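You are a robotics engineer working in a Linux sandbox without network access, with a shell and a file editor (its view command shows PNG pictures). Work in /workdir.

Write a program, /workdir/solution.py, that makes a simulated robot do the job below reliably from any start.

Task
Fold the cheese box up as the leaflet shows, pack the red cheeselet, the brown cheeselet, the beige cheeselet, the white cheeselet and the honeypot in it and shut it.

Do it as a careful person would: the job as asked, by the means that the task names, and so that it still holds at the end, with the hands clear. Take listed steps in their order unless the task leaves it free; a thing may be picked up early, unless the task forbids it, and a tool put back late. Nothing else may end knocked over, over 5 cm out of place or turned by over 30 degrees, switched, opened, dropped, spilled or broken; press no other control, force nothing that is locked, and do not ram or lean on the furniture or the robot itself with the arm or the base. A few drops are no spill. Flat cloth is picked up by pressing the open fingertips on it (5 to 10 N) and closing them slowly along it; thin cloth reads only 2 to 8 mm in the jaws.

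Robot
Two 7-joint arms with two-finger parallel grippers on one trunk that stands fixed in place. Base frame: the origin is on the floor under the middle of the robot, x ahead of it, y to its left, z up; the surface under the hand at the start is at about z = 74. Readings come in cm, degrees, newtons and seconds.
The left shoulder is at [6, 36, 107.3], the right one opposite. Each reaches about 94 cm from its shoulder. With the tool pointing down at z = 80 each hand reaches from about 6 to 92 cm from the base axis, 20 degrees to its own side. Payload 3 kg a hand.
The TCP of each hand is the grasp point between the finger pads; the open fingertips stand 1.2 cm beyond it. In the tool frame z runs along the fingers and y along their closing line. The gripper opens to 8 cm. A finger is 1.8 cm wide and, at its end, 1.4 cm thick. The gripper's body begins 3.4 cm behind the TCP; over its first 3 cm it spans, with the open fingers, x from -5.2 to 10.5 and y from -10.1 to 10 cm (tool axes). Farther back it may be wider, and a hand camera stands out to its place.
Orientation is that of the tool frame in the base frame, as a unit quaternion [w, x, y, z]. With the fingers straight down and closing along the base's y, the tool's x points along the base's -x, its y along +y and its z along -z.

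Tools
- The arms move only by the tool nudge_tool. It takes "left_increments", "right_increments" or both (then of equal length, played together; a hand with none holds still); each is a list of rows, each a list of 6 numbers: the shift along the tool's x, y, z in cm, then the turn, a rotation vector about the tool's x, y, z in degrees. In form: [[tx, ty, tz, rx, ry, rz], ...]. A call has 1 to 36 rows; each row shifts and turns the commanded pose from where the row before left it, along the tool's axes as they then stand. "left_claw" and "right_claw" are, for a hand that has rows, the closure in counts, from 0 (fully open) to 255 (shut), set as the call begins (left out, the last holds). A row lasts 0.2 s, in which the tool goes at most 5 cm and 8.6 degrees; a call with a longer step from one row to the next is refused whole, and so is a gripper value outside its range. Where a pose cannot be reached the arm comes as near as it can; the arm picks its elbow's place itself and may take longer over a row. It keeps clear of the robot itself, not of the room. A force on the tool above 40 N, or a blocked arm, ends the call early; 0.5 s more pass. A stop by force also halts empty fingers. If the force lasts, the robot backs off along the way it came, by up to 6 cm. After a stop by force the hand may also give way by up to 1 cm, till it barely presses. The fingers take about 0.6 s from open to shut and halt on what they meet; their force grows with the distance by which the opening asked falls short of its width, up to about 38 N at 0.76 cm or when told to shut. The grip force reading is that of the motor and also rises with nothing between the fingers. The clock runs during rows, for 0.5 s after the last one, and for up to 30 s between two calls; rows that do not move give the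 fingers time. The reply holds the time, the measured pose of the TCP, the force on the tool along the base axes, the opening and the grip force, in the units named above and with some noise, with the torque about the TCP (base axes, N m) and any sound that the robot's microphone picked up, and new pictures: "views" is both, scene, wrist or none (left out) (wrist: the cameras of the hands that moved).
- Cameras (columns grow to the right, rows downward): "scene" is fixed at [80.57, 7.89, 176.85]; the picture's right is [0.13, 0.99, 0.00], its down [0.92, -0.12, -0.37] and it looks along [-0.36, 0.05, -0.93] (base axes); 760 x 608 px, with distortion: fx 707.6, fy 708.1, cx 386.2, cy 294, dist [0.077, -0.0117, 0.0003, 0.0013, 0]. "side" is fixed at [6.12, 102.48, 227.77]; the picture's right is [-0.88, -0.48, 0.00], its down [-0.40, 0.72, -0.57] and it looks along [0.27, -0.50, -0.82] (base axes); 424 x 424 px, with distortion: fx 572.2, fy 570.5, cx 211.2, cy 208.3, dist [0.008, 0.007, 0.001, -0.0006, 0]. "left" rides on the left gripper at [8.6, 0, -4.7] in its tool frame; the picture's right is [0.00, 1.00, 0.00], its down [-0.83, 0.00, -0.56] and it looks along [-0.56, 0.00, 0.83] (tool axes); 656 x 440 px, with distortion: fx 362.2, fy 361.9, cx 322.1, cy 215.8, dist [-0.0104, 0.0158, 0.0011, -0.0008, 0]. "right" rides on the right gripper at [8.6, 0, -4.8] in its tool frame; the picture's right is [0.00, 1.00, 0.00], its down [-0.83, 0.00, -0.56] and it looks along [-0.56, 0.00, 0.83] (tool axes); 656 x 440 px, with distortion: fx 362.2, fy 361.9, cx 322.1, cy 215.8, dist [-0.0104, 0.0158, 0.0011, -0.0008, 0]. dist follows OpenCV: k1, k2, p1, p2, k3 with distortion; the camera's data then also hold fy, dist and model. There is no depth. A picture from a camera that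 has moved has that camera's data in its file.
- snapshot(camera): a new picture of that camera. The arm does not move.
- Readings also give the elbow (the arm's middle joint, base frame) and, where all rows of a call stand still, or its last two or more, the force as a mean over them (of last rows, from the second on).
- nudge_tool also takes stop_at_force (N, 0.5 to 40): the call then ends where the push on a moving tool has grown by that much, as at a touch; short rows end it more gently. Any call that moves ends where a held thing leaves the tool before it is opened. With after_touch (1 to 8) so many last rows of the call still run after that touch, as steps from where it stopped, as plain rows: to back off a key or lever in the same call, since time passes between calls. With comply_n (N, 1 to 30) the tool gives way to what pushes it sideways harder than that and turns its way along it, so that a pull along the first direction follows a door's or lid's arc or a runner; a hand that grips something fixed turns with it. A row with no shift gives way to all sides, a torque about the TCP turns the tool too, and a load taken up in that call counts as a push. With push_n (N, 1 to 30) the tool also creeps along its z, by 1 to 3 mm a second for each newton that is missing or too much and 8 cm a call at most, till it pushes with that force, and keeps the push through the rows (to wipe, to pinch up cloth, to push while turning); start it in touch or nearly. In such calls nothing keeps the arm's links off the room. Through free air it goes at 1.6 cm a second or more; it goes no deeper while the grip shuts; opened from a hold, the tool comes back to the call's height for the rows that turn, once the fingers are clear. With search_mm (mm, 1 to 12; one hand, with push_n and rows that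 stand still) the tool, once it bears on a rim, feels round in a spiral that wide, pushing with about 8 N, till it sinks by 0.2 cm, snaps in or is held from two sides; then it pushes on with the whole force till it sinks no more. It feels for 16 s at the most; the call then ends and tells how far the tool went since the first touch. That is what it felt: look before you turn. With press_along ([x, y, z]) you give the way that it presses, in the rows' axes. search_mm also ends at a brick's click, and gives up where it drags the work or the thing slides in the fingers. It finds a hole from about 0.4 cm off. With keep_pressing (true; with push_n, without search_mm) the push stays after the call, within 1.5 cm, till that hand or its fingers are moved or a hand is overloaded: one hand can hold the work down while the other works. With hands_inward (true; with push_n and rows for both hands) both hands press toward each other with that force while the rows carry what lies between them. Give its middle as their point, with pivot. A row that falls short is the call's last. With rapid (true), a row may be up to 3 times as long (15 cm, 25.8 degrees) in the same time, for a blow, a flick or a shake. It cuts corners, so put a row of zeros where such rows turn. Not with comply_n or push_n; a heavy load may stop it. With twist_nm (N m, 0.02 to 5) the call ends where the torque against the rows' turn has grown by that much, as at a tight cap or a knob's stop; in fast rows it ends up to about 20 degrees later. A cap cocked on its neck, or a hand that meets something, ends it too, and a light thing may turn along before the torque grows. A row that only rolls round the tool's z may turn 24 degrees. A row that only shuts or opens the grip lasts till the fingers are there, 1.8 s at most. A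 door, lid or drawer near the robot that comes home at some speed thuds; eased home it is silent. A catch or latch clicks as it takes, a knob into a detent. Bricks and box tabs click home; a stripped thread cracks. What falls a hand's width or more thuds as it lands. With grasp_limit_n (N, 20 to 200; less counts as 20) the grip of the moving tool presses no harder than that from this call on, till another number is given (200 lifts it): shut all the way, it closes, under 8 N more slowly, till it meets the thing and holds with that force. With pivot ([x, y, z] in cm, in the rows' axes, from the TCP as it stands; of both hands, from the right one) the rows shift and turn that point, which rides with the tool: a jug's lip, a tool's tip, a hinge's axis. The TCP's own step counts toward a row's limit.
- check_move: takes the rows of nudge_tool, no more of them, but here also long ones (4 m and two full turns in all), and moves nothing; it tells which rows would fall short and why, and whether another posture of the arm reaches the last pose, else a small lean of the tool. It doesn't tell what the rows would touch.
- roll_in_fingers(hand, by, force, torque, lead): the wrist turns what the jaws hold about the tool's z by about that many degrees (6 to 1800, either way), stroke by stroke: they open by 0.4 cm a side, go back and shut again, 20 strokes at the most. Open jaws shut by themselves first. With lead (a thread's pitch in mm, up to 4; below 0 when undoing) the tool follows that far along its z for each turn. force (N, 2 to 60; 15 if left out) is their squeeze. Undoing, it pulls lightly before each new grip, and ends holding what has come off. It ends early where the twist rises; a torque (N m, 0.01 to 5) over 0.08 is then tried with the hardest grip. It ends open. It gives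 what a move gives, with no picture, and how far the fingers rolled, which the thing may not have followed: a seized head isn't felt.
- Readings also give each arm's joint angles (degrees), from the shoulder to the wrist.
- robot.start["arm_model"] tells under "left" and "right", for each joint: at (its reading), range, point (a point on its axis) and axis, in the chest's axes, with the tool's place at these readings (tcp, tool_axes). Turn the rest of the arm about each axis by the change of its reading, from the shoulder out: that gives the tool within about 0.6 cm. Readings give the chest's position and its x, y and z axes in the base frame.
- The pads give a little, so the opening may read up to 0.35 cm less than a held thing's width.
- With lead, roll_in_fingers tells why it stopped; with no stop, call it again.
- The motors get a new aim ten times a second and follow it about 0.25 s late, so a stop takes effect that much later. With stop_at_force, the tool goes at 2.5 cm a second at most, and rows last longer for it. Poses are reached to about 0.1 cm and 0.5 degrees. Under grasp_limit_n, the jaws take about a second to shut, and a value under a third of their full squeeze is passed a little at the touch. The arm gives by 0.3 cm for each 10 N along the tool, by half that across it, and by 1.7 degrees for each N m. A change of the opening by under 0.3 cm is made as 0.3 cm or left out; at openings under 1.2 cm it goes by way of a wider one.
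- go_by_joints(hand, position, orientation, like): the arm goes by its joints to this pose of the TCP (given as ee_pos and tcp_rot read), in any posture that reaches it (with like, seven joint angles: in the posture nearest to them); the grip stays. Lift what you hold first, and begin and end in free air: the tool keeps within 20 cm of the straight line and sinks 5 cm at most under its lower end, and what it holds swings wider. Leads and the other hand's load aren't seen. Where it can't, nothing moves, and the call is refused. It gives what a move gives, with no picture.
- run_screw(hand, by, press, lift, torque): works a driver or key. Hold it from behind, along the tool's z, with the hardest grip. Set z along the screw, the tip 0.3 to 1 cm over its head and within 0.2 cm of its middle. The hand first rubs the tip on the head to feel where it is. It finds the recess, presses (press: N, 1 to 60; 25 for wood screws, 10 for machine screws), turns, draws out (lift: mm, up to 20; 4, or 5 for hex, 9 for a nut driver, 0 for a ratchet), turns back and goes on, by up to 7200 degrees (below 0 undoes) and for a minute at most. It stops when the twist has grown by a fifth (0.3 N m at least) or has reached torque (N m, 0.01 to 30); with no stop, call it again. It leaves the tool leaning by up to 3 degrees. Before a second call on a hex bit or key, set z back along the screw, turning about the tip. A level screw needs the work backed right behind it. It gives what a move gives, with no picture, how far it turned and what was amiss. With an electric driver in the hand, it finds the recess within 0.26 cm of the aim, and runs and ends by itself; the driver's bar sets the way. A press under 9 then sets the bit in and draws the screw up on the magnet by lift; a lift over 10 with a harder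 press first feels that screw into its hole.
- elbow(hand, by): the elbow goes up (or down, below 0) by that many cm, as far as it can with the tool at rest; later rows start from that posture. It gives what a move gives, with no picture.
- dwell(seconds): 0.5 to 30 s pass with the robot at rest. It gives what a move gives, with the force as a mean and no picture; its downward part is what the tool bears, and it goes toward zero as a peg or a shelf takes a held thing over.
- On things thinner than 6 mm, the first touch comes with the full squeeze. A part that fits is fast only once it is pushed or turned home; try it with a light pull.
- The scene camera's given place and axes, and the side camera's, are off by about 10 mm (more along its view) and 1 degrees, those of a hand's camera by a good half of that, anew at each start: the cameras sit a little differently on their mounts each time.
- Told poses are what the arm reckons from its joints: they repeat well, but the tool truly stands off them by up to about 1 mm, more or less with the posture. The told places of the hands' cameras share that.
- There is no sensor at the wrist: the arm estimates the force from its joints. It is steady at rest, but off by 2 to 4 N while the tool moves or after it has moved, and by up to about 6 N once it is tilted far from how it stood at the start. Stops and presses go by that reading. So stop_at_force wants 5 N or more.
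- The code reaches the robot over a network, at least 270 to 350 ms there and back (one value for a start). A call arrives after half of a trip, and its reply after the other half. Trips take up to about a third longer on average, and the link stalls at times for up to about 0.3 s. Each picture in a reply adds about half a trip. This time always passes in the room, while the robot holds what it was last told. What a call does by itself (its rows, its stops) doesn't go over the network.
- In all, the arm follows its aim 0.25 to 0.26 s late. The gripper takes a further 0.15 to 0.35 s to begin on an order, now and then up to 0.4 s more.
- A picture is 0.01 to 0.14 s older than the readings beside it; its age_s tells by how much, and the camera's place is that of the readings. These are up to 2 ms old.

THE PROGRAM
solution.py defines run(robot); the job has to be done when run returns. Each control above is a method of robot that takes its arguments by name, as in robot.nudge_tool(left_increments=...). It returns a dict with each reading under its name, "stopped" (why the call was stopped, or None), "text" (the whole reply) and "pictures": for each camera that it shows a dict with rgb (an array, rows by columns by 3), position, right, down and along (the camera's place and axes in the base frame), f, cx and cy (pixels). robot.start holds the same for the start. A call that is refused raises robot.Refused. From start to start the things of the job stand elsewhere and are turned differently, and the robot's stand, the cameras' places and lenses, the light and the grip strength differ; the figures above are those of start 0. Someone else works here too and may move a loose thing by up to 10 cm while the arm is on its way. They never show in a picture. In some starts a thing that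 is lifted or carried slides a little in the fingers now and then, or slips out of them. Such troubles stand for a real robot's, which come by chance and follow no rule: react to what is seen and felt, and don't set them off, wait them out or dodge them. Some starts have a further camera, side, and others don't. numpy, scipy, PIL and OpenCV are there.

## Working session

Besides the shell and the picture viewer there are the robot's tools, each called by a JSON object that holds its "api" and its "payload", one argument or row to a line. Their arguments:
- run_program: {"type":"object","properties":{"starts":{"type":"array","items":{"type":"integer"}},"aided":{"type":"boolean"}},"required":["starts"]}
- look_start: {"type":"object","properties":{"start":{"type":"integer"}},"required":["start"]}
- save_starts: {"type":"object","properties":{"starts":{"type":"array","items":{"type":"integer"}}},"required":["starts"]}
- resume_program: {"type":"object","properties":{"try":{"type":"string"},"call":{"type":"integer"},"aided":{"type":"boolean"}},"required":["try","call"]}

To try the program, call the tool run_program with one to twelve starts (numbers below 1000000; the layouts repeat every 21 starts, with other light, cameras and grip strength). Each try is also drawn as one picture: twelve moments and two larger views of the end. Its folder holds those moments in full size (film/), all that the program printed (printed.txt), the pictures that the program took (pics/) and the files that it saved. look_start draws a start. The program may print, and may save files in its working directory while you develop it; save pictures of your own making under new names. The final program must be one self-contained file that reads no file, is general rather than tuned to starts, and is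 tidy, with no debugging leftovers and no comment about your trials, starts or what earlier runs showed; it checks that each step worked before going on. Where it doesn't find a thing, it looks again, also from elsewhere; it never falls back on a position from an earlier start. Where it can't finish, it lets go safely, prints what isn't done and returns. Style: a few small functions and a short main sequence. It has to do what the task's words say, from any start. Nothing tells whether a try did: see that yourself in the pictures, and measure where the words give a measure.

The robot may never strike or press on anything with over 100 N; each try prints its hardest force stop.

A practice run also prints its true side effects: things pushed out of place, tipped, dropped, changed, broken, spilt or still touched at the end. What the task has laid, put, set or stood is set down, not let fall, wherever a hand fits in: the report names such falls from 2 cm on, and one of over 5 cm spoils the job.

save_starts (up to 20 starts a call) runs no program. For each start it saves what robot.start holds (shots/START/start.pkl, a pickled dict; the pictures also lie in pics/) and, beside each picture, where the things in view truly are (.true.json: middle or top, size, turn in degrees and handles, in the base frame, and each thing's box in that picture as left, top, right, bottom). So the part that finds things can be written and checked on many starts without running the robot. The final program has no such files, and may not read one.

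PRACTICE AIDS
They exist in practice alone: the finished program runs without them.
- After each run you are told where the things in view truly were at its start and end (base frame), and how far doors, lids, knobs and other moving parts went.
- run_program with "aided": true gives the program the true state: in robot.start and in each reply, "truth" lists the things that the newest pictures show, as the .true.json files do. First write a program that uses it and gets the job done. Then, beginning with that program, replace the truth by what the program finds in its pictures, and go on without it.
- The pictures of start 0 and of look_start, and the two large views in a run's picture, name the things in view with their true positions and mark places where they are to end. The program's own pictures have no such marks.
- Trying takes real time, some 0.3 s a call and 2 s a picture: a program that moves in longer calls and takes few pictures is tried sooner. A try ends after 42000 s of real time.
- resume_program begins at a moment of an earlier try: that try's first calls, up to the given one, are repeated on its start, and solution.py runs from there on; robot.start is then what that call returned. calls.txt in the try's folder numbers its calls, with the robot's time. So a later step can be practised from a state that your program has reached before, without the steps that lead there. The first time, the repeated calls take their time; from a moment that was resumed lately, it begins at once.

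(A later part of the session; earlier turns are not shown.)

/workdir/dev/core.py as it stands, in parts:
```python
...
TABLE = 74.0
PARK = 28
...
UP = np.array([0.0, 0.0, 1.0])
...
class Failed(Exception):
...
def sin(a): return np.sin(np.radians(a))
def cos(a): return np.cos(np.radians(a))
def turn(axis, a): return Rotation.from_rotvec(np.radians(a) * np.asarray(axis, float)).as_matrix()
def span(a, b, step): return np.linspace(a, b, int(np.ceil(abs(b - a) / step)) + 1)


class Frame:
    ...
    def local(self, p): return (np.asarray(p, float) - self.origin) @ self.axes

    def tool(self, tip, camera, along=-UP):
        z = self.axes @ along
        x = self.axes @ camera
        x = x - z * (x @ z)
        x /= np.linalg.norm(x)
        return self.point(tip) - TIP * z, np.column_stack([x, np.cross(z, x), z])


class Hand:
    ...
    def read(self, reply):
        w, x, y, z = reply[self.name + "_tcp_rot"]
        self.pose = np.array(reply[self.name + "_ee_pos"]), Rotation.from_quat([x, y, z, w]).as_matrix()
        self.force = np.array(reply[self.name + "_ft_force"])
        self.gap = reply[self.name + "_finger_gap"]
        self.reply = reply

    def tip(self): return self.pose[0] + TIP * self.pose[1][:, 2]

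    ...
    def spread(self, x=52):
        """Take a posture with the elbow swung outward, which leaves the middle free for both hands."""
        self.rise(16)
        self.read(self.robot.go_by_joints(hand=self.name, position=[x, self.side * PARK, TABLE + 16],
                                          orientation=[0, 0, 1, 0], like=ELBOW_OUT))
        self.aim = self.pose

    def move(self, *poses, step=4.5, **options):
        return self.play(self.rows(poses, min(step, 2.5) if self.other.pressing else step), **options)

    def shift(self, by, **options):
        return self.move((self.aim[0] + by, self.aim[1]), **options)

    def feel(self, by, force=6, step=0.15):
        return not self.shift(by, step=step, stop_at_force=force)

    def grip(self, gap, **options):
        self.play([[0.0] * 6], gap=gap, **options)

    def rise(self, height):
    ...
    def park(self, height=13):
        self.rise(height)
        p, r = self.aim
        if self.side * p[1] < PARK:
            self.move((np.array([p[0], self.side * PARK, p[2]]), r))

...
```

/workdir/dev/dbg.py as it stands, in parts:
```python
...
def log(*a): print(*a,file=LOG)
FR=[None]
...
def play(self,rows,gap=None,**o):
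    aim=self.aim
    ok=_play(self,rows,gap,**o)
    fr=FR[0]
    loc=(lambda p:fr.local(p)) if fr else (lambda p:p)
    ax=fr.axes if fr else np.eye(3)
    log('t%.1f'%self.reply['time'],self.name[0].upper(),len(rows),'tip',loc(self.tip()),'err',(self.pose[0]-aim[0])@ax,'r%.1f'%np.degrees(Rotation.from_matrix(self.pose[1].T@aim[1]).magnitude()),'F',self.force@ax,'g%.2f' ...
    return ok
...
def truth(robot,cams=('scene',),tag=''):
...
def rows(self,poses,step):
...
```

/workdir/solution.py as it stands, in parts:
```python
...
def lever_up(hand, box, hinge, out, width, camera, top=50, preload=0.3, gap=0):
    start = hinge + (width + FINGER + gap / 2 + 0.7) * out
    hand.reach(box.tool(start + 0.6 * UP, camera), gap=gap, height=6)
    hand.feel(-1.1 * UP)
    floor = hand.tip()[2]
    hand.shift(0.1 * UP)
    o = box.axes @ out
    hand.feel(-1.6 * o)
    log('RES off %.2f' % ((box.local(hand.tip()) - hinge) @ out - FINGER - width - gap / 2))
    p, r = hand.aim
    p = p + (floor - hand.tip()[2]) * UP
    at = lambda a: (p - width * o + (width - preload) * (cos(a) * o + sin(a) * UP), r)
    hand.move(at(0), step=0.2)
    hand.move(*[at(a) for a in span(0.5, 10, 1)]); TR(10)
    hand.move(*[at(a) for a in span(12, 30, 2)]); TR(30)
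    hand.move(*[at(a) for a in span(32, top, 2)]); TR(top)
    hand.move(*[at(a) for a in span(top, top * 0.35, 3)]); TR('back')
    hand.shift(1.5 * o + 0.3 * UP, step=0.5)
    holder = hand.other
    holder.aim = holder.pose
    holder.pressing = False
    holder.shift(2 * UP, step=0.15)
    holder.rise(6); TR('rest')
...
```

```bash
cd /workdir
sed -n '/^def run/,$p' runs/028_start15/solution.py; grep -E "TRUTH" runs/028_start15/log.txt | sed -E 's/ [A-Z]+=-?0\.[0-4]//g' | cut -c1-140; grep -B2 -E "TRUTH" runs/027_start15/log.txt | sed -E 's/ E \[[^]]*\]//; s/ [A-Z]+=-?0\.[0-4]//g; s/STOP row.*/STOP/; s/  +/ /g' | grep -v '^--' | cut -c1-130 | head -24
```

```text
def run(robot):
    global TR
    K,F=Hand(robot,'left'),Hand(robot,'right'); L,R=K,F; K.other,F.other=F,K
    box=Frame([51.6,5.8,74.0],[cos(2.7),sin(2.7),0],[-sin(2.7),cos(2.7),0]); FR[0]=box
    TR=lambda tag:truth(robot,[F.name],tag)
    K.pressing=True
    g=3.3
    at=lambda v,z:box.tool([0,v-g/2-FINGER,z],-U)
    F.move(at(-21.5,5.5)); F.grip(g)
    arc=lambda a:at(-9.15-10.2*cos(a),0.15+10.2*sin(a)-1.1)
    F.move(at(-20,2.2),*[arc(a) for a in span(17,60,4)]); TR('60')
    F.move(*[arc(a) for a in span(60,96,4)]); TR('96')
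    top=lambda a:at(-8.8+3.9*sin(a),5.3+3.9*cos(a))
    for a,b in ((10,40),(40,65),(65,90)):
        F.move(*[top(x) for x in span(a,b,5)]); TR(b)
    for z in (4.2,3,1.5):
        F.move(at(-4.9,z),step=0.4); TR(z)
    K.rise(8)
    F.move(box.tool([0,-8.45,1.3],-U),gap=2.2,step=0.2); TR('g2.2')
    F.move(box.tool([0,-8.8,1.0],-U),gap=0,step=0.2,grasp_limit_n=25); F.play(STILL*5); TR('g0')
    F.grip(3); F.shift(9*UP)
    truth(robot,['scene','left','right'],'end')
   TRUTH 60 [51.6, 5.8, 74.1] 3.0 0 FW=53.1 IW=7.1 LBE=75.1 LFE=80.3 RBE=76.2 RFE=77.2 WT=8.1
   TRUTH 96 [51.6, 5.8, 74.1] 3.0 0 FW=90.9 IW=6.5 LBE=75.1 LFE=92.6 RBE=76.2 RFE=92.0 WT=7.8
   TRUTH 40 [51.6, 5.8, 74.1] 3.0 0 FW=94.2 IW=13.1 LBE=75.1 LFE=112.1 RBE=76.1 RFE=106.5 WT=22.0
   TRUTH 65 [51.6, 5.8, 74.1] 3.0 0 FW=93.8 IW=13.2 LBE=75.1 LFE=109.2 LS=78.4 RBE=76.1 RFE=108.0 WT=46.3
   TRUTH 90 [51.6, 5.8, 74.1] 3.0 0 FW=92.5 IW=21.0 LBE=75.1 LFE=111.5 LS=82.5 RBE=76.1 RFE=112.0 WT=60.5
   TRUTH 4.2 [51.6, 5.8, 74.1] 3.0 0 FW=92.0 IW=31.4 LBE=75.1 LFE=111.7 LS=84.7 RBE=76.1 RFE=112.2 WT=59.5
   TRUTH 3 [51.7, 5.9, 74.1] 3.0 0 FW=90.7 IW=27.7 LBE=75.1 LFE=97.1 LS=85.0 RBE=76.1 RFE=95.9 WT=64.2
t112.2 L 15 tip [15.45 -2.95 0.42] err [ 0.06 0.05 -0.12] r0.3 F [0.34 0.88 1.4 ] g0.00 oF [ 0.66 -0.93 23.7 ] 
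t118.3 L 26 tip [ 7.22 -3.06 2.81] err [ 0.06 -0.06 0.23] r0.2 F [0.94 0.76 6.9 ] g0.00 oF [ 1.1 0.05 22.5 ] 
 TRUTH over [51.4, 5.8, 74.1] 4.0 0 LS=22.0 RBE=-1.1 RFE=-1.1 RS=135.1
t147.5 L 10 tip [12.55 -3.05 3.1 ] err [-0.03 -0.05 -0.08] r0.2 F [ 0.25 -1.01 0.7 ] g0.00 oF [-1.1 -0.05 21.5 ] 
t149.0 L 3 tip [12.6 -2.97 9.08] err [ 0.02 0.02 -0.1 ] r0.3 F [0.11 0.2 0.3 ] g0.00 oF [-0.29 0.11 20.4 ] 
 TRUTH rest [51.4, 5.8, 74.2] 4.0 0 LS=22.0 RBE=-1.1 RFE=-1.1 RS=80.4
t160.5 L 28 tip [-15.4 -2.99 0.39] err [-0.01 0.01 -0.15] r0.2 F [ 0.17 -0.61 0.1 ] g0.00 oF [-0.79 0.14 21.4 ] 
t166.7 L 26 tip [-7.3 -2.86 2.6 ] err [-0.13 0.14 0.02] r0.4 F [-6.84 3.53 4.1 ] g0.00 oF [ 1.7 -0.08 22.8 ] 
 TRUTH over [51.7, 5.8, 74.2] 3.0 0 LBE=-4.8 LFE=-4.6 LS=137.7 RFE=-1.1 RS=80.4
t196.0 L 10 tip [-12.59 -2.95 3.1 ] err [-0.01 0.05 -0.08] r0.2 F [0.67 1.57 0. ] g0.00 oF [ 1.51 0.13 23.1 ] 
t197.4 L 3 tip [-12.53 -2.91 9.08] err [ 0.05 0.09 -0.1 ] r0.3 F [-0.55 -0.98 1. ] g0.00 oF [ 1.39 -0.17 23.5 ] 
 TRUTH rest [51.7, 5.8, 74.2] 3.0 0 LBE=-1.0 LFE=-1.0 LS=82.0 RFE=-1.1 RS=80.4
t202.6 L 12 tip [-12.64 13.06 2.92] err [ 0.04 0.06 -0.08] r0.2 F [-0.04 -0.8 1.2 ] g0.00 oF [ 1.64 0.82 21. ] 
t208.6 L 25 tip [-5.17 6.79 2.89] err [ 0.12 0.06 -0.11] r0.3 F [0.08 1.8 1.6 ] g0.00 oF [ 1.64 0.82 20.9 ] 
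 TRUTH ear over [51.7, 5.8, 74.2] 3.0 0 LBE=141.0 LFE=-1.0 LS=81.2 RBE=-1.1 RFE=-1.1
t211.8 L 9 tip [-5.98 12.37 2.87] err [ 0.05 0.06 -0.13] r0.2 F [-0.58 0.53 -0.1 ] g0.00 oF [ 1.83 0.61 20.7 ] 
t213.3 L 3 tip [-5.98 12.45 8.82] err [ 0.05 0.14 -0.18] r0.3 F [ 0.05 -1. -0.7 ] g0.00 oF [ 1.24 0.74 23.3 ] 
 TRUTH ear rest [51.7, 5.8, 74.2] 3.0 0 LBE=75.2 LFE=-1.0 LS=76.2 RFE=-1.1
t221.5 L 17 tip [12.77 13.01 2.9 ] err [ 0.09 0.01 -0.1 ] r0.2 F [-0.71 -0.27 0.4 ] g0.00 oF [ 1.03 0.55 22.2 ] 
t227.4 L 25 tip [5.34 6.78 2.9 ] err [ 0.06 0.05 -0.1 ] r0.3 F [-0.51 1.83 -0.5 ] g0.00 oF [ 1.65 1.02 21.3 ] 
 TRUTH ear over [51.7, 5.9, 74.2] 3.0 0 LBE=75.2 LFE=-1.0 RBE=143.3 RFE=-1.1 RS=78.9
t230.6 L 9 tip [ 6.09 12.34 2.92] err [ 0.07 0.03 -0.08] r0.3 F [0.32 0.39 0.1 ] g0.00 oF [ 1.73 0.52 21.2 ] 
t232.1 L 3 tip [ 6.12 12.38 8.88] err [ 0.09 0.07 -0.12] r0.3 F [ 0.89 -0.14 0.6 ] g0.00 oF [ 2.35 1.09 20.2 ] 
 TRUTH ear rest [51.7, 5.9, 74.2] 3.0 0 LBE=75.2 LFE=-1.0 RBE=76.2 RFE=-1.1 RS=74.7
```

```bash
cd /workdir; cat > dev/fold.py <<'E'

CARD = 0.3
FINGER = 1.38
STILL = [[0.0] * 6]


def hold(hand, box, at, camera, force=22, gap=8):
    hand.reach(box.tool([at[0], at[1], 1.0], camera), gap=gap, height=7)
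    if not hand.feel(-1.5 * UP):
        raise Failed("no card")
    hand.play(STILL * 4, push_n=force, keep_pressing=True)
    for _ in range(2):
        give = hand.rows([(hand.aim[0] + hand.force * [0.02, 0.02, 0], hand.aim[1])], 1)
        hand.play(give + STILL * 2, push_n=force, keep_pressing=True)
    hand.pressing = True


def lift_edge(hand, box, hinge, out, width, camera, top, preload, gap=0, wait=0):
    start = hinge + (width + FINGER + gap / 2 + 0.7) * out
    hand.reach(box.tool(start + 0.6 * UP, camera), gap=gap, height=7)
    hand.feel(-1.1 * UP)
    floor = hand.tip()[2]
    hand.shift(0.1 * UP)
    o = box.axes @ out
    hand.feel(-1.6 * o)
    log('RES off %.2f' % ((box.local(hand.tip()) - hinge) @ out - FINGER - width - gap / 2))
    p, r = hand.aim
    p = p + (floor - hand.tip()[2]) * UP
    at = lambda a, preload: (p - width * o + (width - preload) * (cos(a) * o + sin(a) * UP), r)
    hand.move(at(0, preload), step=0.2)
    step = min(3, 25 / width)
    hand.move(*[at(a, preload) for a in (*span(step, 10, step), *span(12, top, 3))])
    if wait:
        hand.robot.dwell(seconds=wait)
    TR(hand, 'lifted')
    hand.move(*[at(a, preload * (2 * a / top - 1) * 2 - preload) for a in span(top, top * 0.5, 3)])
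    hand.shift(1.2 * o + 0.6 * UP, step=0.5)


def lever(holder, lifter, box, side, hinge, held, lifted, width, wait=0, gap=8, open=0):
    hold(holder, box, (side * held[0], held[1]), side * U, gap=gap)
    lift_edge(lifter, box, np.array([side * hinge, lifted, 0]), -side * U, width, lifter.outward, 55, 0.3, wait=wait, gap=open)
    holder.aim, holder.pressing = holder.pose, False
    holder.shift(2.4 * UP, step=0.2)
    holder.rise(7)
    TR(holder, 'rest')


def fold_over(hand, box, hinge, out, width, camera, goal, wait, start=20, gap=0):
    finger = 0.9 if abs(camera @ out) > 0.5 else FINGER + gap / 2
    def at(angle, radius, drop=0.0):
        reach = radius * cos(angle) + CARD / 2 * sin(angle) + finger
        height = radius * sin(angle) + CARD / 2 * (1 - cos(angle)) - drop
        return box.tool(hinge + reach * out + max(height, 0.2) * UP, camera)
    hand.reach(at(start, width + 0.8, 1.4), gap=gap, height=7)
    hand.move(*[at(a, width, 1.1) for a in span(start, 40, 5)]); TR(hand, '40')
    hand.move(*[at(a, width, 1.1) for a in span(45, 90, 5)], *[at(a, width - 1.1) for a in span(95, goal, 5)])
    if wait:
        hand.robot.dwell(seconds=wait)
    TR(hand, 'over')
    hand.move(*[at(a, width - 1.1) for a in span(goal, 90, 8)], at(60, width, 1.1))
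    hand.rise(7)
    TR(hand, 'rest')


def turn_ear(hand, box, side, end, goal, wait=0):
    def at(angle):
        corner = np.array([(8.65 + 0.7 * min(1, (angle / 110) ** 2)) * side, 8.8 * end, 3.0])
        along = np.array([-side * sin(angle), end * cos(angle), 0])
        normal = np.array([side * cos(angle), end * sin(angle), 0])
        off = FINGER * abs(cos(angle)) + 0.9 * abs(sin(angle)) + CARD / 2
        return box.tool(corner + 4.2 * along + off * normal, end * V)
    p, r = at(0)
    hand.reach((p + 2.5 * side * box.axes @ U, r), gap=0, height=7)
    hand.move(*[at(a) for a in span(0, goal, 6)])
    if wait:
        hand.robot.dwell(seconds=wait)
    hand.move(*[at(a) for a in span(goal, 60, 10)])
    hand.rise(7)
    TR(hand, 'ear rest')


def roll_front(F, K, box):
    hold(K, box, (0, 13.2), -U)
    lift_edge(F, box, -9.15 * V, -V, 10.3, -U, 60, 0.4, gap=3.3)
    at = lambda v, z: box.tool([0, v - 1.65 - FINGER, z], -U)
    up = lambda a: at(-9.15 - 10.2 * cos(a), 10.2 * sin(a) - 0.95)
    over = lambda a: at(-8.8 + 3.9 * sin(a), 5.3 + 3.9 * cos(a))
    F.move(at(-20.4, 2.5), *[up(a) for a in span(20, 96, 4)]); TR(F, '96')
    F.move(*[over(a) for a in span(10, 90, 5)]); TR(F, 'over')
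    for back in (75, 60, 75):
        F.move(at(-4.9, 4.8), step=0.15)
        F.move(*[over(a) for a in (*span(90, back, 5), *span(back, 90, 5))]); TR(F, 'pumped')
    F.move(at(-4.9, 4.8), at(-5, 4.2), at(-5, 1.6), step=0.2, stop_at_force=20); TR(F, 'down')
    K.rise(13)
    F.move(box.tool([0, -8.5, 1.6], -U), gap=2.2, step=0.2)
    F.move(box.tool([0, -8.8, 1.6], -U), gap=0, step=0.2, grasp_limit_n=25); F.play(STILL * 5); TR(F, 'squeezed')
    F.grip(3)
    F.rise(7)
    F.grip(0, grasp_limit_n=200)
    F.feel(-2.5 * UP, force=15)
    F.play(STILL * 4, push_n=20); TR(F, 'pressed')
    F.pressing = True
    F.rise(7)
E
cat > dev/exp.py <<'E'
def tbox(robot,cams=('left','right'),s=1):
    T=truth(robot,cams,'box'); b=T['cheese box']; y=b['yaw']
    for l in T.values():
        if l['name'] in ('cheese box lid','cheese box back wall','cheese box lid flap') and l['pivot'][2]<74.4:
            d=np.array(l['pivot'][:2])-b['centre'][:2]; y2=np.degrees(np.arctan2(-d[0],d[1]))
            if abs(y2-y)<0.8 and np.linalg.norm(d)>13: y=y2
    FR[0]=Frame([*b['centre'][:2],74.0],[s*cos(y),s*sin(y),0],[-sin(y),cos(y),0]); return FR[0]
def run(robot):
    global TR
    robot=Counted(robot,BASE)
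    K,F=Hand(robot,'left'),Hand(robot,'right'); K.other,F.other=F,K
    K.outward,F.outward=V,-V
    TR=lambda h,tag:truth(robot,[h.name],tag)
    def sides(box):
        F.spread(); K.spread()
        lever(F,K,box,-1,8.65,(11.9,-3.2),7,22.15,wait=15)
        K.rise(7)
        lever(K,F,tbox(robot),1,8.65,(11.9,3.2),-7,21.8,wait=15)
    def walls(box):
        F.rise(7); K.park(7)
        hold(F,box,(0,-18.3),-V)
        for s in (1,-1): fold_over(K,box,np.array([s*8.65,-3,0]),s*U,4.85,V,142,25)
        for s in (-1,1): turn_ear(K,box,s,1,140)
        F.rise(7)
        hold(K,box,(0,19),V)
        for s in (1,-1): turn_ear(F,box,s,-1,140)
    def front(box):
        K.rise(7); F.park(7); K.spread(); F.spread()
        roll_front(F,K,box)
    def wings(box):
        K.spread(); F.spread()
        lever(F,K,box,-1,8.2,(10.9,23.8),28,20.25,gap=7,wait=15)
        K.rise(7)
        lever(K,F,tbox(robot),1,8.2,(10.9,23.8),19.8,20.0,gap=7,wait=15)
    def flap(box):
        F.rise(7); K.rise(7); K.park(); F.park(); K.spread(); F.spread()
        K.reach(box.tool([0,42,7],-U))
        hold(F,box,(0,22.5),-V,gap=5)
        lift_edge(K,box,31.37*V,V,3.98,-U,60,0.5,gap=8)
    def over(box):
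        F.rise(7)
        hold(F,box,(0,13.2),-U)
        fold_over(K,box,31.37*V,V,3.98,-U,165,0,gap=8)
        for s in (1,-1): fold_over(K,box,np.array([s*8.2,28.3,0]),s*U,3.85,V,165,0)
    for k,stage in list(enumerate((sides,walls,front,wings,flap,over)))[FIRST:LASTS+1]:
        log('RES STAGE',k,stage.__name__,'call',robot.n)
        stage(tbox(robot,('scene',) if k==0 else ('left','right')) if k else FR.__setitem__(0,Frame([51.5,5.8,74.0],[cos(2.5),sin(2.5),0],[-sin(2.5),cos(2.5),0])) or FR[0])
        for h in (K,F): h.rise(7)
    log('RES END call',robot.n)
    truth(robot,['scene','left','right'],'end')
BASE,FIRST,LASTS=0,0,9
E
cat >> dev/dbg.py <<'E'
class Counted:
    def __init__(self,r,n): self.r,self.n,self.start,self.Refused=r,n,r.start,r.Refused
    def __getattr__(self,k):
        f=getattr(self.r,k)
        def g(*a,**o):
            self.n+=1; return f(*a,**o)
        return g
E
dev/mk; cat > dev/cl <<'E'
#!/bin/bash
/workdir/dev/lg | sed -E 's/ E \[[^]]*\]//; s/ [A-Z]+=-?[01]\.[0-9]//g; s/STOP row.*limit.*/LIMIT/; s/STOP row.*/STOP/; s/ err \[[^]]*\] r[0-9.]*//; s/  +/ /g; s/\[ /[/g' | cut -c1-${1:-130}
E
chmod +x dev/cl
```

```text
(no output)
```

{"api": "run_program", "payload": {
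  "starts": [15],
  "aided": true
}}

```text
start 15: the program crashed; ended at 421 s after 160 calls; force stops 0; side effects: pw box front is still touched; pw box inner is still touched; picture: runs/042_start15/film.png
truly, at the start (base frame, cm): cheese box middle [51.5, 5.8, 74.1], turned 3.0 degrees; red cheeselet middle [44.6, 47.6, 75.2], turned 106.0 degrees; cheese box inside top [51.5, 6.0, 74.3], turned 3.0 degrees; brown cheeselet middle [63.6, 48.2, 75.2], turned 24.0 degrees; beige cheeselet middle [75.3, 31.6, 75.2], turned 150.0 degrees; white cheeselet middle [60.9, -23.9, 75.2], turned -144.0 degrees; honeypot middle [79.2, -22.6, 75.5], turned 165.0 degrees; cheese box wall top middle [52.1, -8.6, 74.1], turned to -0.0 degrees (shut 90.0, open 0.0); cheese box front wall middle [52.0, -5.8, 74.1], turned to -0.0 degrees (shut 90.0, open 0.0); cheese box inner wall middle [52.2, -11.3, 74.1], turned to 0.0 degrees (shut 90.0, open 0.0); cheese box left front ear middle [40.9, -6.4, 74.1], turned to -0.0 degrees (shut 90.0, open 0.0); cheese box left lid wing middle [40.4, 28.4, 74.1], turned to 0.0 degrees (shut 90.0, open 0.0); cheese box left side middle [40.4, 5.3, 74.1], turned to 0.0 degrees (shut 90.0, open 0.0); cheese box right front ear middle [63.1, -5.4, 74.1], turned to -0.0 degrees (shut 90.0, open 0.0); cheese box lid middle [50.5, 28.5, 74.1], turned to 0.0 degrees (shut 90.0, open 0.0); cheese box lid flap middle [50.0, 39.1, 74.1], turned to 0.0 degrees (shut 90.0, open 0.0)
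truly, at the end (base frame, cm): cheese box middle [52.1, -19.6, 85.9], turned 0.0 degrees; red cheeselet middle [44.6, 47.6, 75.2], turned 106.0 degrees; cheese box inside top [52.1, -19.4, 86.0], turned 0.0 degrees; brown cheeselet middle [63.6, 48.2, 75.2], turned 24.0 degrees; beige cheeselet middle [75.3, 31.6, 75.2], turned 150.0 degrees; white cheeselet middle [60.9, -23.9, 75.2], turned -144.0 degrees; honeypot middle [79.2, -22.6, 75.5], turned 165.0 degrees; cheese box inner wall middle [52.1, -27.5, 89.4], turned to 102.0 degrees (shut 90.0, open 0.0); cheese box front wall middle [52.1, -28.5, 89.3], turned to 89.3 degrees (shut 90.0, open 0.0); cheese box wall top middle [52.1, -27.9, 91.8], turned to 71.6 degrees (shut 90.0, open 0.0); cheese box left front ear middle [46.3, -28.1, 89.3], turned to 89.6 degrees (shut 90.0, open 0.0); cheese box right front ear middle [63.2, -31.2, 87.1], turned to 0.0 degrees (shut 90.0, open 0.0); cheese box left side middle [43.4, -19.3, 88.3], turned to 89.1 degrees (shut 90.0, open 0.0); cheese box right side middle [63.2, -19.5, 85.9], turned to 0.0 degrees (shut 90.0, open 0.0); cheese box lid flap middle [52.0, 13.7, 83.6], turned to 0.2 degrees (shut 90.0, open 0.0); cheese box left back ear middle [46.0, -9.9, 87.4], turned to 75.4 degrees (shut 90.0, open 0.0)
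truly, parts that move: cheese box wall top turns from 90 (shut) to 0 (open) degrees: -0 at the start, -0.1 to 98.7 on the way, 71.6 at the end; cheese box front wall turns from 90 (shut) to 0 (open) degrees: -0 at the start, -0.6 to 96.6 on the way, 89.3 at the end; cheese box inner wall turns from 90 (shut) to 0 (open) degrees: 0 at the start, 0 to 102 on the way, 102 at the end; cheese box left front ear turns from 90 (shut) to 0 (open) degrees: -0 at the start, -2.7 to 142.2 on the way, 89.6 at the end; cheese box left lid wing turns from 90 (shut) to 0 (open) degrees: 0 at the start, 0 to 1.4 on the way, 1.3 at the end; cheese box left side turns from 90 (shut) to 0 (open) degrees: 0 at the start, 0 to 136.4 on the way, 89.1 at the end; cheese box right front ear turns from 90 (shut) to 0 (open) degrees: -0 at the start, -0 to 0.1 on the way, 0 at the end; cheese box lid turns from 90 (shut) to 0 (open) degrees: 0 at the start, -1.9 to 0 on the way, -1 at the end
Traceback (most recent call last):
  File "solution.py", line 347, in run
    stage(tbox(robot,('scene',) if k==0 else ('left','right')) if k else FR.__setitem__(0,Frame([51.5,5.8,74.0],[cos(2.5),sin(2.5),0],[-sin(2.5),cos(2.5),0])) or FR[0])
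    ~~~~~^^^^^^^^^^^^^^^^^^^^^^^^^^^^^^^^^^^^^^^^^^^^^^^^^^^^^^^^^^^^^^^^^^^^^^^^^^^^^^^^^^^^^^^^^^^^^^^^^^^^^^^^^^^^^^^^^^^^^^^^^^^^^^^^^^^^^^^^^^^^^^^^^^^^^^^^^^^^^^^
  File "solution.py", line 332, in wings
    lever(F,K,box,-1,8.2,(10.9,23.8),28,20.25,gap=7,wait=15)
    ~~~~~^^^^^^^^^^^^^^^^^^^^^^^^^^^^^^^^^^^^^^^^^^^^^^^^^^^
  File "solution.py", line 237, in lever
    hold(holder, box, (side * held[0], held[1]), side * U, gap=gap)
    ~~~~^^^^^^^^^^^^^^^^^^^^^^^^^^^^^^^^^^^^^^^^^^^^^^^^^^^^^^^^^^^
  File "solution.py", line 204, in hold
    hand.reach(box.tool([at[0], at[1], 1.0], camera), gap=gap, height=7)
    ~~~~~~~~~~^^^^^^^^^^^^^^^^^^^^^^^^^^^^^^^^^^^^^^^^^^^^^^^^^^^^^^^^^^
  File "solution.py", line 130, in reach
    return self.move(*way, **options)
           ~~~~~~~~~^^^^^^^^^^^^^^^^^
  File "solution.py", line 91, in move
    return self.play(self.rows(poses, min(step, 2.5) if self.other.pressing else step), **options)
                     ~~~~~~~~~^^^^^^^^^^^^^^^^^^^^^^^^^^^^^^^^^^^^^^^^^^^^^^^^^^^^^^^^
  File "solution.py", line 182, in rows
    if m<0.05: raise Failed('hands would touch')
               ^^^^^^^^^^^^^^^^^^^^^^^^^^^^^^^^^
<run_path>.Failed: hands would touch
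```

```bash
cd /workdir; dev/cl | grep -B1 -E "TRUTH|RES|LIMIT|reach|heard" | grep -v '^--'; tail -5 $(ls -d runs/* | tail -1)/printed.txt
```

```text
RES STAGE 0 sides call 0
t29.9 L 11 tip [14.69 7. 0.04] F [1.3 -0.06 1.7 ] g0.00 oF [-0.49 -2.08 22.3 ] STOP
RES off -0.19
t37.1 L 25 tip [5.37 6.99 17.96] F [7.18 -0.61 3.5 ] g0.00 oF [-2.07 -1.61 22.3 ] 
 TRUTH lifted [48.1, 5.8, 81.0] 3.0 52 BW=20.3 LS=51.0 RS=12.1
t62.9 R 2 tip [-11.83 -3.34 6.94] F [-0.8 -0.07 -0.5 ] g8.00 oF [0.38 -0.42 0.7 ] 
 TRUTH rest [51.2, 5.5, 74.1] 2.0 0 BW=5.1 LS=21.3
 TRUTH box [51.2, 5.5, 74.1] 2.0 0 BW=5.1 LS=21.3
t94.0 R 11 tip [-14.69 -7.1 0.1 ] F [-1.24 -1.06 0.3 ] g0.00 oF [-1.06 1.14 22.6 ] STOP
RES off 0.16
t101.2 R 25 tip [-5.23 -7.09 17.59] F [-0.7 -0.08 0.2 ] g0.00 oF [-0.97 0.93 22.9 ] 
 TRUTH lifted [51.2, 5.5, 74.1] 2.0 0 BW=3.8 LS=27.6
t126.9 L 2 tip [11.81 3.36 7.04] F [-0.34 -1.19 0.1 ] g8.00 oF [-0.32 -0.49 0.6 ] 
 TRUTH rest [51.0, 5.6, 74.2] 2.0 0 BW=3.8 LS=27.6
RES STAGE 1 walls call 43
 TRUTH box [51.0, 5.6, 74.2] 2.0 0 BW=3.8 LS=27.6
t150.1 L 5 tip [13.7 -2.9 2.05] F [0.44 1.09 1.5 ] g0.00 oF [-0.21 -0.19 21.9 ] 
 TRUTH 40 [51.0, 5.6, 74.2] 2.0 0 BW=3.8 LS=27.6
t155.8 L 21 tip [7. -2.94 2.6 ] F [0.51 0.18 0.7 ] g0.00 oF [-0.31 -0.39 22. ] 
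 TRUTH over [51.0, 5.6, 74.2] 2.0 0 BW=3.8 LS=27.6
t186.3 L 2 tip [12.41 -2.94 6.97] F [0.19 -0.41 0.4 ] g0.00 oF [0.41 0.19 20.8 ] 
 TRUTH rest [51.0, 5.6, 74.2] 2.0 0 BW=3.8 LS=27.6
t199.3 L 5 tip [-13.91 -2.94 2.14] F [-2.58 0.49 -0.7 ] g0.00 oF [0.1 -0.1 21.7] 
 TRUTH 40 [51.0, 5.6, 74.2] 2.0 0 BW=3.8 LS=37.0
t204.8 L 21 tip [-7.07 -2.97 2.89] F [-1.23 2.14 6.6 ] g0.00 oF [0.41 0.29 21.4 ] 
 TRUTH over [51.1, 5.6, 74.1] 2.0 0 BW=2.9 LBE=-3.9 LFE=-2.7 LS=136.4
t235.4 L 2 tip [-12.54 -2.94 7.08] F [0.29 -0.41 0. ] g0.00 oF [0.62 0.58 20.9 ] 
 TRUTH rest [51.1, 5.6, 74.2] 2.0 0 BW=2.6 LS=81.2
t249.2 L 2 tip [-5.89 12.38 7.06] F [1.67 -0.86 -0.1 ] g0.00 oF [0.33 0.89 21.1 ] 
 TRUTH ear rest [51.2, 5.6, 74.2] 2.0 0 BW=2.5 LBE=75.8 LS=75.8
t266.2 L 2 tip [6. 12.31 6.94] F [-0.01 -0.2 -0.3 ] g0.00 oF [0.85 1.37 19.9 ] 
 TRUTH ear rest [51.2, 5.6, 74.2] 2.0 0 BW=2.5 LBE=75.7
t295.1 R 2 tip [5.99 -12.37 7.05] F [1.19 -0.24 0.7 ] g0.00 oF [-0.1 0. 21.5] 
 TRUTH ear rest [51.1, 5.6, 74.6] 2.0 3 BW=2.6 LBE=75.7
t313.3 R 2 tip [-5.99 -12.32 6.95] F [0.22 0.59 -0.2 ] g0.00 oF [-0.3 -0.09 22.1 ] 
 TRUTH ear rest [51.1, 5.6, 74.2] 2.0 0 LBE=75.7 LFE=74.0
t316.4 L 2 tip [-0.16 19.15 7.02] F [-1.19 0.44 0.1 ] g7.96 oF [0.3 0.09 1. ] 
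RES STAGE 2 front call 103
 TRUTH box [51.1, 5.6, 74.2] 2.0 0 LBE=75.7 LFE=73.9
t347.5 R 11 tip [-0.03 -22.54 0.09] F [0.85 -1.62 1.9 ] g3.28 oF [-1.25 1.74 22.8 ] STOP
RES off 0.06
t354.4 R 22 tip [-0.06 -17.26 8.7 ] F [-0.9 -3.38 4.1 ] g3.25 oF [-0.84 2.22 22.7 ] 
 TRUTH lifted [51.1, 5.6, 74.1] 2.0 0 FW=46.4 IW=13.3 LBE=75.7 LFE=74.0 WT=14.3
t364.8 R 22 tip [-0.04 -11.09 9.24] F [0.49 -0.31 1.1 ] g3.28 oF [-0.95 1.83 22.1 ] 
 TRUTH 96 [51.1, 5.6, 74.2] 2.0 0 FW=91.6 IW=6.6 LBE=75.7 LFE=95.0 WT=7.6
RES CLEARANCE 0.9 right [-0. -7.93 6.55]
t369.6 R 17 tip [-0.01 -7.64 6.05] F [-2.52 -0.53 15.7 ] g3.30 oF [-0.44 2.21 22.2 ] 
 TRUTH over [51.1, 5.6, 74.1] 2.0 0 FW=96.5 IW=22.3 LBE=75.7 LFE=123.2 LS=76.6 WT=49.9
RES CLEARANCE 0.9 right [-0. -7.93 6.05]
t371.8 R 4 tip [0.01 -7.62 5.78] F [-5.07 -2.46 21.5 ] g3.28 oF [-0.03 2.3 21.5 ] 
RES CLEARANCE 0.9 right [-0. -7.93 6.55]
t374.3 R 8 tip [-0.01 -7.83 5.88] F [-0.84 -1.28 11.5 ] g3.29 oF [-0.83 2.42 22.2 ] 
 TRUTH pumped [51.1, 5.6, 74.1] 2.0 0 FW=93.9 IW=28.5 LBE=75.7 LFE=114.6 LS=80.3 WT=51.0
RES CLEARANCE 0.9 right [-0. -7.93 6.05]
t376.5 R 4 tip [-0. -7.81 5.58] F [-1.9 -3.55 16.8 ] g3.26 oF [-0.23 2.31 22. ] 
RES CLEARANCE 0.9 right [-0. -7.93 6.55]
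t380.2 R 14 tip [0. -7.85 5.59] F [1.01 0.37 5.3 ] g3.32 oF [-1.14 2.23 22.6 ] 
 TRUTH pumped [51.1, 5.6, 74.1] 2.0 0 FW=91.0 IW=32.6 LBE=75.7 LFE=97.6 LS=83.2 WT=55.1
RES CLEARANCE 0.9 right [-0. -7.93 6.05]
t382.3 R 4 tip [0.01 -7.83 5.29] F [-0.52 -0.69 8.9 ] g3.30 oF [-0.63 2.32 22.1 ] 
RES CLEARANCE 0.9 right [-0. -7.93 6.55]
t384.8 R 8 tip [-0.05 -7.85 5.53] F [-1.59 0.45 4.9 ] g3.31 oF [-0.84 2.02 22.5 ] 
 TRUTH pumped [51.1, 5.6, 74.1] 2.0 0 FW=90.7 IW=30.9 LBE=75.7 LFE=96.5 LS=84.2 WT=58.0
RES CLEARANCE 0.9 right [0. -8.03 2.85]
t390.4 R 21 tip [0.02 -7.91 1.85] F [0.37 2.29 5.3 ] g3.32 oF [-0.94 2.23 22.7 ] 
 TRUTH down [51.2, 5.6, 74.1] 2.0 0 FW=90.5 IW=47.2 LBE=75.7 LFE=90.5 LS=90.4 WT=98.7
RES CLEARANCE 0.8 left [0.06 13.12 2.96]
t392.2 L 2 tip [-0.03 13.3 0.9 ] F [-0.69 0.22 0.1 ] g7.96 oF [0.27 2.29 3.9 ] 
RES CLEARANCE 1.1 left [-0.03 13.31 14.25]
t398.3 R 5 tip [0.02 -8.75 1.76] F [0.41 0.29 3.6 ] g2.09 oF [-1.12 -0.57 0.8 ] 
 TRUTH squeezed [51.1, 5.1, 74.2] 2.0 0 FW=89.3 IW=67.9 LBE=75.6 LFE=89.6 LS=89.5 WT=92.3
t410.0 R 4 tip [0.02 -8.79 3.01] F [-0.78 0.72 2.6 ] g1.62 oF [-0.2 0.01 1. ] 
 TRUTH pressed [51.2, 5.2, 74.6] 2.0 3 BW=3.9 FW=88.7 IW=81.7 LBE=75.4 LFE=89.5 LS=89.3 WT=83.7
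t412.9 R 1 tip [0.01 -8.79 7. ] F [0.9 0.07 0.1 ] g1.26 oF [-0.51 -0.39 1.4 ] 
RES STAGE 3 wings call 153
 TRUTH box [51.1, 5.1, 77.9] 2.0 7 BW=3.6 FW=89.1 IW=99.0 LBE=75.4 LFE=89.5 LS=89.2 WT=73.1
t421.2 R 1 tip [-0.24 -33.12 14.76] F [-0.6 -0.08 0. ] g1.18 oF [0.59 -0.22 1.4 ] 
RES CLEARANCE 0.0 right [-10.9 23.8 2.25]
                     ~~~~~~~~~^^^^^^^^^^^^^^^^^^^^^^^^^^^^^^^^^^^^^^^^^^^^^^^^^^^^^^^^
  File "solution.py", line 182, in rows
    if m<0.05: raise Failed('hands would touch')
               ^^^^^^^^^^^^^^^^^^^^^^^^^^^^^^^^^
<run_path>.Failed: hands would touch
```

```bash
cd /workdir; dev/cl 170 | sed -n '/TRUTH down/,$p' | grep -v CLEAR | head -24;  cat runs/031_start15/log.txt | cut -c1-120 | head; grep TRUTH runs/030_start15/log.txt | tail -3
```

```text
 TRUTH down [51.2, 5.6, 74.1] 2.0 0 FW=90.5 IW=47.2 LBE=75.7 LFE=90.5 LS=90.4 WT=98.7
t392.2 L 2 tip [-0.03 13.3 0.9 ] F [-0.69 0.22 0.1 ] g7.96 oF [0.27 2.29 3.9 ] 
t393.6 L 3 tip [-0.06 13.27 13.04] F [-1.11 -0.27 0.6 ] g7.96 oF [-0.25 1.91 2.8 ] 
t395.1 R 3 tip [-0.01 -8.51 1.68] F [0.41 0.49 1.2 ] g2.34 oF [-1.01 -0.37 0.8 ] 
t396.4 R 2 tip [0.07 -8.78 1.76] F [0.21 0.39 2.6 ] g2.12 oF [-1.11 -0.37 0.7 ] 
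t398.3 R 5 tip [0.02 -8.75 1.76] F [0.41 0.29 3.6 ] g2.09 oF [-1.12 -0.57 0.8 ] 
 TRUTH squeezed [51.1, 5.1, 74.2] 2.0 0 FW=89.3 IW=67.9 LBE=75.6 LFE=89.6 LS=89.5 WT=92.3
t400.8 R 1 tip [-0.01 -8.72 1.73] F [-0.17 1.11 3.2 ] g3.04 oF [-1.12 -0.57 0.7 ] 
t402.1 R 2 tip [0.03 -8.85 7. ] F [0.52 0.69 0.2 ] g3.06 oF [-0.2 0.01 0.9 ] 
t404.0 R 1 tip [0.04 -8.84 6.98] F [-0.09 0.4 0.6 ] g1.74 oF [-0.3 0.01 0.9 ] 
t408.3 R 17 tip [-0. -8.79 4.55] F [-0.53 -1.09 2.1 ] g1.64 oF [-0.1 0. 0.8] 
t410.0 R 4 tip [0.02 -8.79 3.01] F [-0.78 0.72 2.6 ] g1.62 oF [-0.2 0.01 1. ] 
 TRUTH pressed [51.2, 5.2, 74.6] 2.0 3 BW=3.9 FW=88.7 IW=81.7 LBE=75.4 LFE=89.5 LS=89.3 WT=83.7
t411.8 R 2 tip [-0.06 -8.83 4.37] F [0.05 1.6 0.3 ] g1.36 oF [-0.51 -0.39 1.7 ] 
t412.9 R 1 tip [0.01 -8.79 7. ] F [0.9 0.07 0.1 ] g1.26 oF [-0.51 -0.39 1.4 ] 
RES STAGE 3 wings call 153
 TRUTH box [51.1, 5.1, 77.9] 2.0 7 BW=3.6 FW=89.1 IW=99.0 LBE=75.4 LFE=89.5 LS=89.2 WT=73.1
t415.0 L 1 tip [0.09 13.74 15.96] F [0.08 -0.6 -0.7 ] g7.96 oF [0.02 0.6 0.5 ] 
t417.8 R 3 tip [0.01 -8.36 16.01] F [0.8 -0.03 -0.5 ] g1.21 oF [0.01 0.4 -0.8 ] 
t421.2 R 1 tip [-0.24 -33.12 14.76] F [-0.6 -0.08 0. ] g1.18 oF [0.59 -0.22 1.4 ] 
RES CLEARANCE 0.6 left [-0.01 12.44  2.95]
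t374.8 L 2 tip [-0.26 12.61  0.73] err [-0.24  0.16 -0.97] r0.5 F [ 0.7   2.07 -0.8 ] g7.96 E [ 29  38 130] oF [ 1.34 -1
RES CLEARANCE 0.6 left [-0.26 12.61 14.25]
t376.3 L 3 tip [-0.28 12.62 13.03] err [-0.02  0.01  0.03] r0.1 F [0.69 1.87 0.2 ] g7.96 E [ 19  37 137] oF [0.8  0.06 1
t377.8 R 1 tip [-0.05 -8.54  1.09] err [-0.04 -0.02 -0.11] r1.1 F [-0.21 -0.19  4.1 ] g2.47 E [ 14  -8 122] oF [-0.32  1
   TRUTH g2.2 [51.6, 5.6, 74.1] 3.0 0 BW=0.0 FW=88.8 IW=64.1 LBE=75.0 LFE=89.5 LS=89.9 RBE=76.0 RS=89.9 WT=95.5
t379.7 R 2 tip [-0.03 -8.67  1.1 ] err [-0.03  0.14  0.1 ] r0.5 F [-1.19  2.46  8.4 ] g2.06 E [ 14  -8 122] oF [-0.33  1
t381.6 R 5 tip [-0.04 -8.78  1.07] err [-0.03  0.03  0.07] r0.5 F [-0.1  0.   7.7] g1.80 E [ 14  -8 122] oF [-0.34  1.32
   TRUTH g0 [51.6, 5.6, 74.1] 3.0 0 BW=0.0 FW=90.5 IW=92.3 LBE=75.0 LFE=90.0 LS=88.6 RBE=76.0 RS=88.6 WT=75.3
RES time: 381.6
   TRUTH 3 [51.6, 5.9, 74.1] 3.0 0 BW=-0.0 FW=88.2 IW=40.1 LBE=75.1 LFE=89.5 L=0.0 RBE=76.1 RFE=89.5 WT=97.5
   TRUTH 1.5 [51.6, 5.9, 74.1] 3.0 0 BW=-0.0 FW=88.6 IW=57.3 LBE=75.1 LFE=89.5 L=0.0 RBE=76.1 RFE=89.5 WT=97.2
   TRUTH end [51.6, 5.9, 74.1] 3.0 0 BW=-0.0 FW=88.6 IW=57.3 LBE=75.1 LFE=89.5 L=0.0 RBE=76.1 RFE=89.5 WT=97.2
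```

```bash
cd /workdir
python3 - <<'E'
s=open('dev/fold.py').read()
s=s.replace("top, preload, gap=0, wait=0):","top, preload, gap=0, wait=0, height=0):")
s=s.replace("at = lambda a, preload: (p - width * o + (width - preload) * (cos(a) * o + sin(a) * UP), r)",
"at = lambda a, preload: (p - width * o - height * UP + turn(np.cross(o, UP), a) @ ((width - preload) * o + height * UP), r)")
s=s.replace("wait=0, gap=8, open=0):","wait=0, gap=8, open=0, height=0):").replace("55, 0.3, wait=wait, gap=open)","55, 0.3 + 0.2 * height, wait=wait, gap=open, height=height)")
a=s.index("    K.rise(13)\n    F.move(box.tool([0, -8.5")
s=s[:a]+'''    log('RES call', F.robot.n)


def latch_front(F, K, box):
    K.rise(13)
    lean = lambda v, z, a: box.tool([0, v, z], -U, V * sin(a) - U * sin(4) - UP)
    G = lambda t: (log('RES', t, F.gap, F.reply[F.name + '_grasp_force']), TR(F, t))
    F.move(lean(-8.4, 1.2, 0), gap=2.2, step=0.2); G('2.2')
    F.move(lean(-8.7, 1.2, 0), gap=0, step=0.2); G('shut')
    for a in (8, -3, 8, -3):
        F.move(*[lean(-8.8, 1.2, x) for x in (a / 3, a * 2 / 3, a, a)]); G(a)
    F.move(lean(-8.8, 1.2, 0))
    F.grip(4); G('open')
    F.rise(7)
    F.grip(0)
    F.feel(-2.5 * UP, force=15)
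    F.play(STILL * 4, push_n=20); TR(F, 'pressed')
    F.pressing = True
    F.rise(7)
'''
open('dev/fold.py','w').write(s)
s=open('dev/core.py').read()
s=s.replace('''        if self.side * p[1] < PARK:
            self.move((np.array([p[0], self.side * PARK, p[2]]), r))''','''        if self.side * (p[1] - self.home) < 0:
            self.move((np.array([p[0], self.home, p[2]]), r))''').replace("[x, self.side * PARK, TABLE + 16]","[x, self.home, TABLE + 16]")
open('dev/core.py','w').write(s)
s=open('dev/exp.py').read()
s=s.replace("K.outward,F.outward=V,-V","K.outward,F.outward=V,-V; K.home,F.home=50,-30")
s=s.replace("-7,21.8,wait=15)","-7,21.8,wait=15,height=1.7)").replace("20.0,gap=7,wait=15)","20.0,gap=7,wait=15,height=1.4)")
s=s.replace("        roll_front(F,K,box)\n","        roll_front(F,K,box); latch_front(F,K,box)\n").replace("0,0,9","0,0,2")
open('dev/exp.py','w').write(s)
E
dev/mk
```

```text
(no output)
```

{"api": "run_program", "payload": {
  "starts": [15],
  "aided": true
}}

```text
start 15: the program ran to its end; ended at 439 s after 165 calls; force stops 2, the hardest at 40 N; side effects: none; picture: runs/043_start15/film.png
truly, at the start (base frame, cm): cheese box middle [51.5, 5.8, 74.1], turned 3.0 degrees; red cheeselet middle [44.6, 47.6, 75.2], turned 106.0 degrees; cheese box inside top [51.5, 6.0, 74.3], turned 3.0 degrees; brown cheeselet middle [63.6, 48.2, 75.2], turned 24.0 degrees; beige cheeselet middle [75.3, 31.6, 75.2], turned 150.0 degrees; white cheeselet middle [60.9, -23.9, 75.2], turned -144.0 degrees; honeypot middle [79.2, -22.6, 75.5], turned 165.0 degrees; cheese box wall top middle [52.1, -8.6, 74.1], turned to -0.0 degrees (shut 90.0, open 0.0); cheese box front wall middle [52.0, -5.8, 74.1], turned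 to -0.0 degrees (shut 90.0, open 0.0); cheese box inner wall middle [52.2, -11.3, 74.1], turned to 0.0 degrees (shut 90.0, open 0.0); cheese box left front ear middle [40.9, -6.4, 74.1], turned to -0.0 degrees (shut 90.0, open 0.0); cheese box left lid wing middle [40.4, 28.4, 74.1], turned to 0.0 degrees (shut 90.0, open 0.0); cheese box left side middle [40.4, 5.3, 74.1], turned to 0.0 degrees (shut 90.0, open 0.0); cheese box right front ear middle [63.1, -5.4, 74.1], turned to -0.0 degrees (shut 90.0, open 0.0); cheese box lid middle [50.5, 28.5, 74.1], turned to 0.0 degrees (shut 90.0, open 0.0); cheese box lid flap middle [50.0, 39.1, 74.1], turned to 0.0 degrees (shut 90.0, open 0.0)
truly, at the end (base frame, cm): cheese box middle [56.0, 8.7, 74.2], turned 7.0 degrees; red cheeselet middle [44.6, 47.6, 75.2], turned 106.0 degrees; cheese box inside top [56.0, 8.9, 74.3], turned 7.0 degrees; brown cheeselet middle [63.6, 48.2, 75.2], turned 24.0 degrees; beige cheeselet middle [75.3, 31.6, 75.2], turned 150.0 degrees; white cheeselet middle [60.9, -23.9, 75.2], turned -144.0 degrees; honeypot middle [79.2, -22.6, 75.5], turned 165.0 degrees; cheese box front wall middle [57.5, -2.8, 74.2], turned to 0.2 degrees (shut 90.0, open 0.0); cheese box wall top middle [57.8, -5.6, 74.2], turned to -1.4 degrees (shut 90.0, open 0.0); cheese box left front ear middle [48.3, -4.1, 76.5], turned to 2.4 degrees (shut 90.0, open 0.0); cheese box right front ear middle [66.4, -1.8, 76.6], turned to -0.8 degrees (shut 90.0, open 0.0); cheese box inner wall middle [58.1, -8.3, 74.4], turned to 6.1 degrees (shut 90.0, open 0.0); cheese box left back ear middle [47.7, 18.0, 77.2], turned to 58.3 degrees (shut 90.0, open 0.0); cheese box right side middle [64.9, 9.8, 76.6], turned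 to 82.0 degrees (shut 90.0, open 0.0); cheese box left side middle [46.7, 7.5, 76.5], turned to 73.2 degrees (shut 90.0, open 0.0); cheese box back wall middle [54.6, 20.2, 74.2], turned to -0.0 degrees (shut 90.0, open 0.0)
truly, parts that move: cheese box wall top turns from 90 (shut) to 0 (open) degrees: -0 at the start, -1.4 to 0.1 on the way, -1.4 at the end; cheese box front wall turns from 90 (shut) to 0 (open) degrees: -0 at the start, -0.8 to 2.2 on the way, 0.2 at the end; cheese box inner wall turns from 90 (shut) to 0 (open) degrees: 0 at the start, 0 to 6.1 on the way, 6.1 at the end; cheese box left front ear turns from 90 (shut) to 0 (open) degrees: -0 at the start, -4 to 2.5 on the way, 2.4 at the end; cheese box left lid wing turns from 90 (shut) to 0 (open) degrees: 0 at the start, 0 to 1.4 on the way, 0.2 at the end; cheese box left side turns from 90 (shut) to 0 (open) degrees: 0 at the start, 0 to 137.3 on the way, 73.2 at the end; cheese box right front ear turns from 90 (shut) to 0 (open) degrees: -0 at the start, -9.3 to -0 on the way, -0.8 at the end; cheese box lid turns from 90 (shut) to 0 (open) degrees: 0 at the start, -1.4 to 1.1 on the way, 0 at the end
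```

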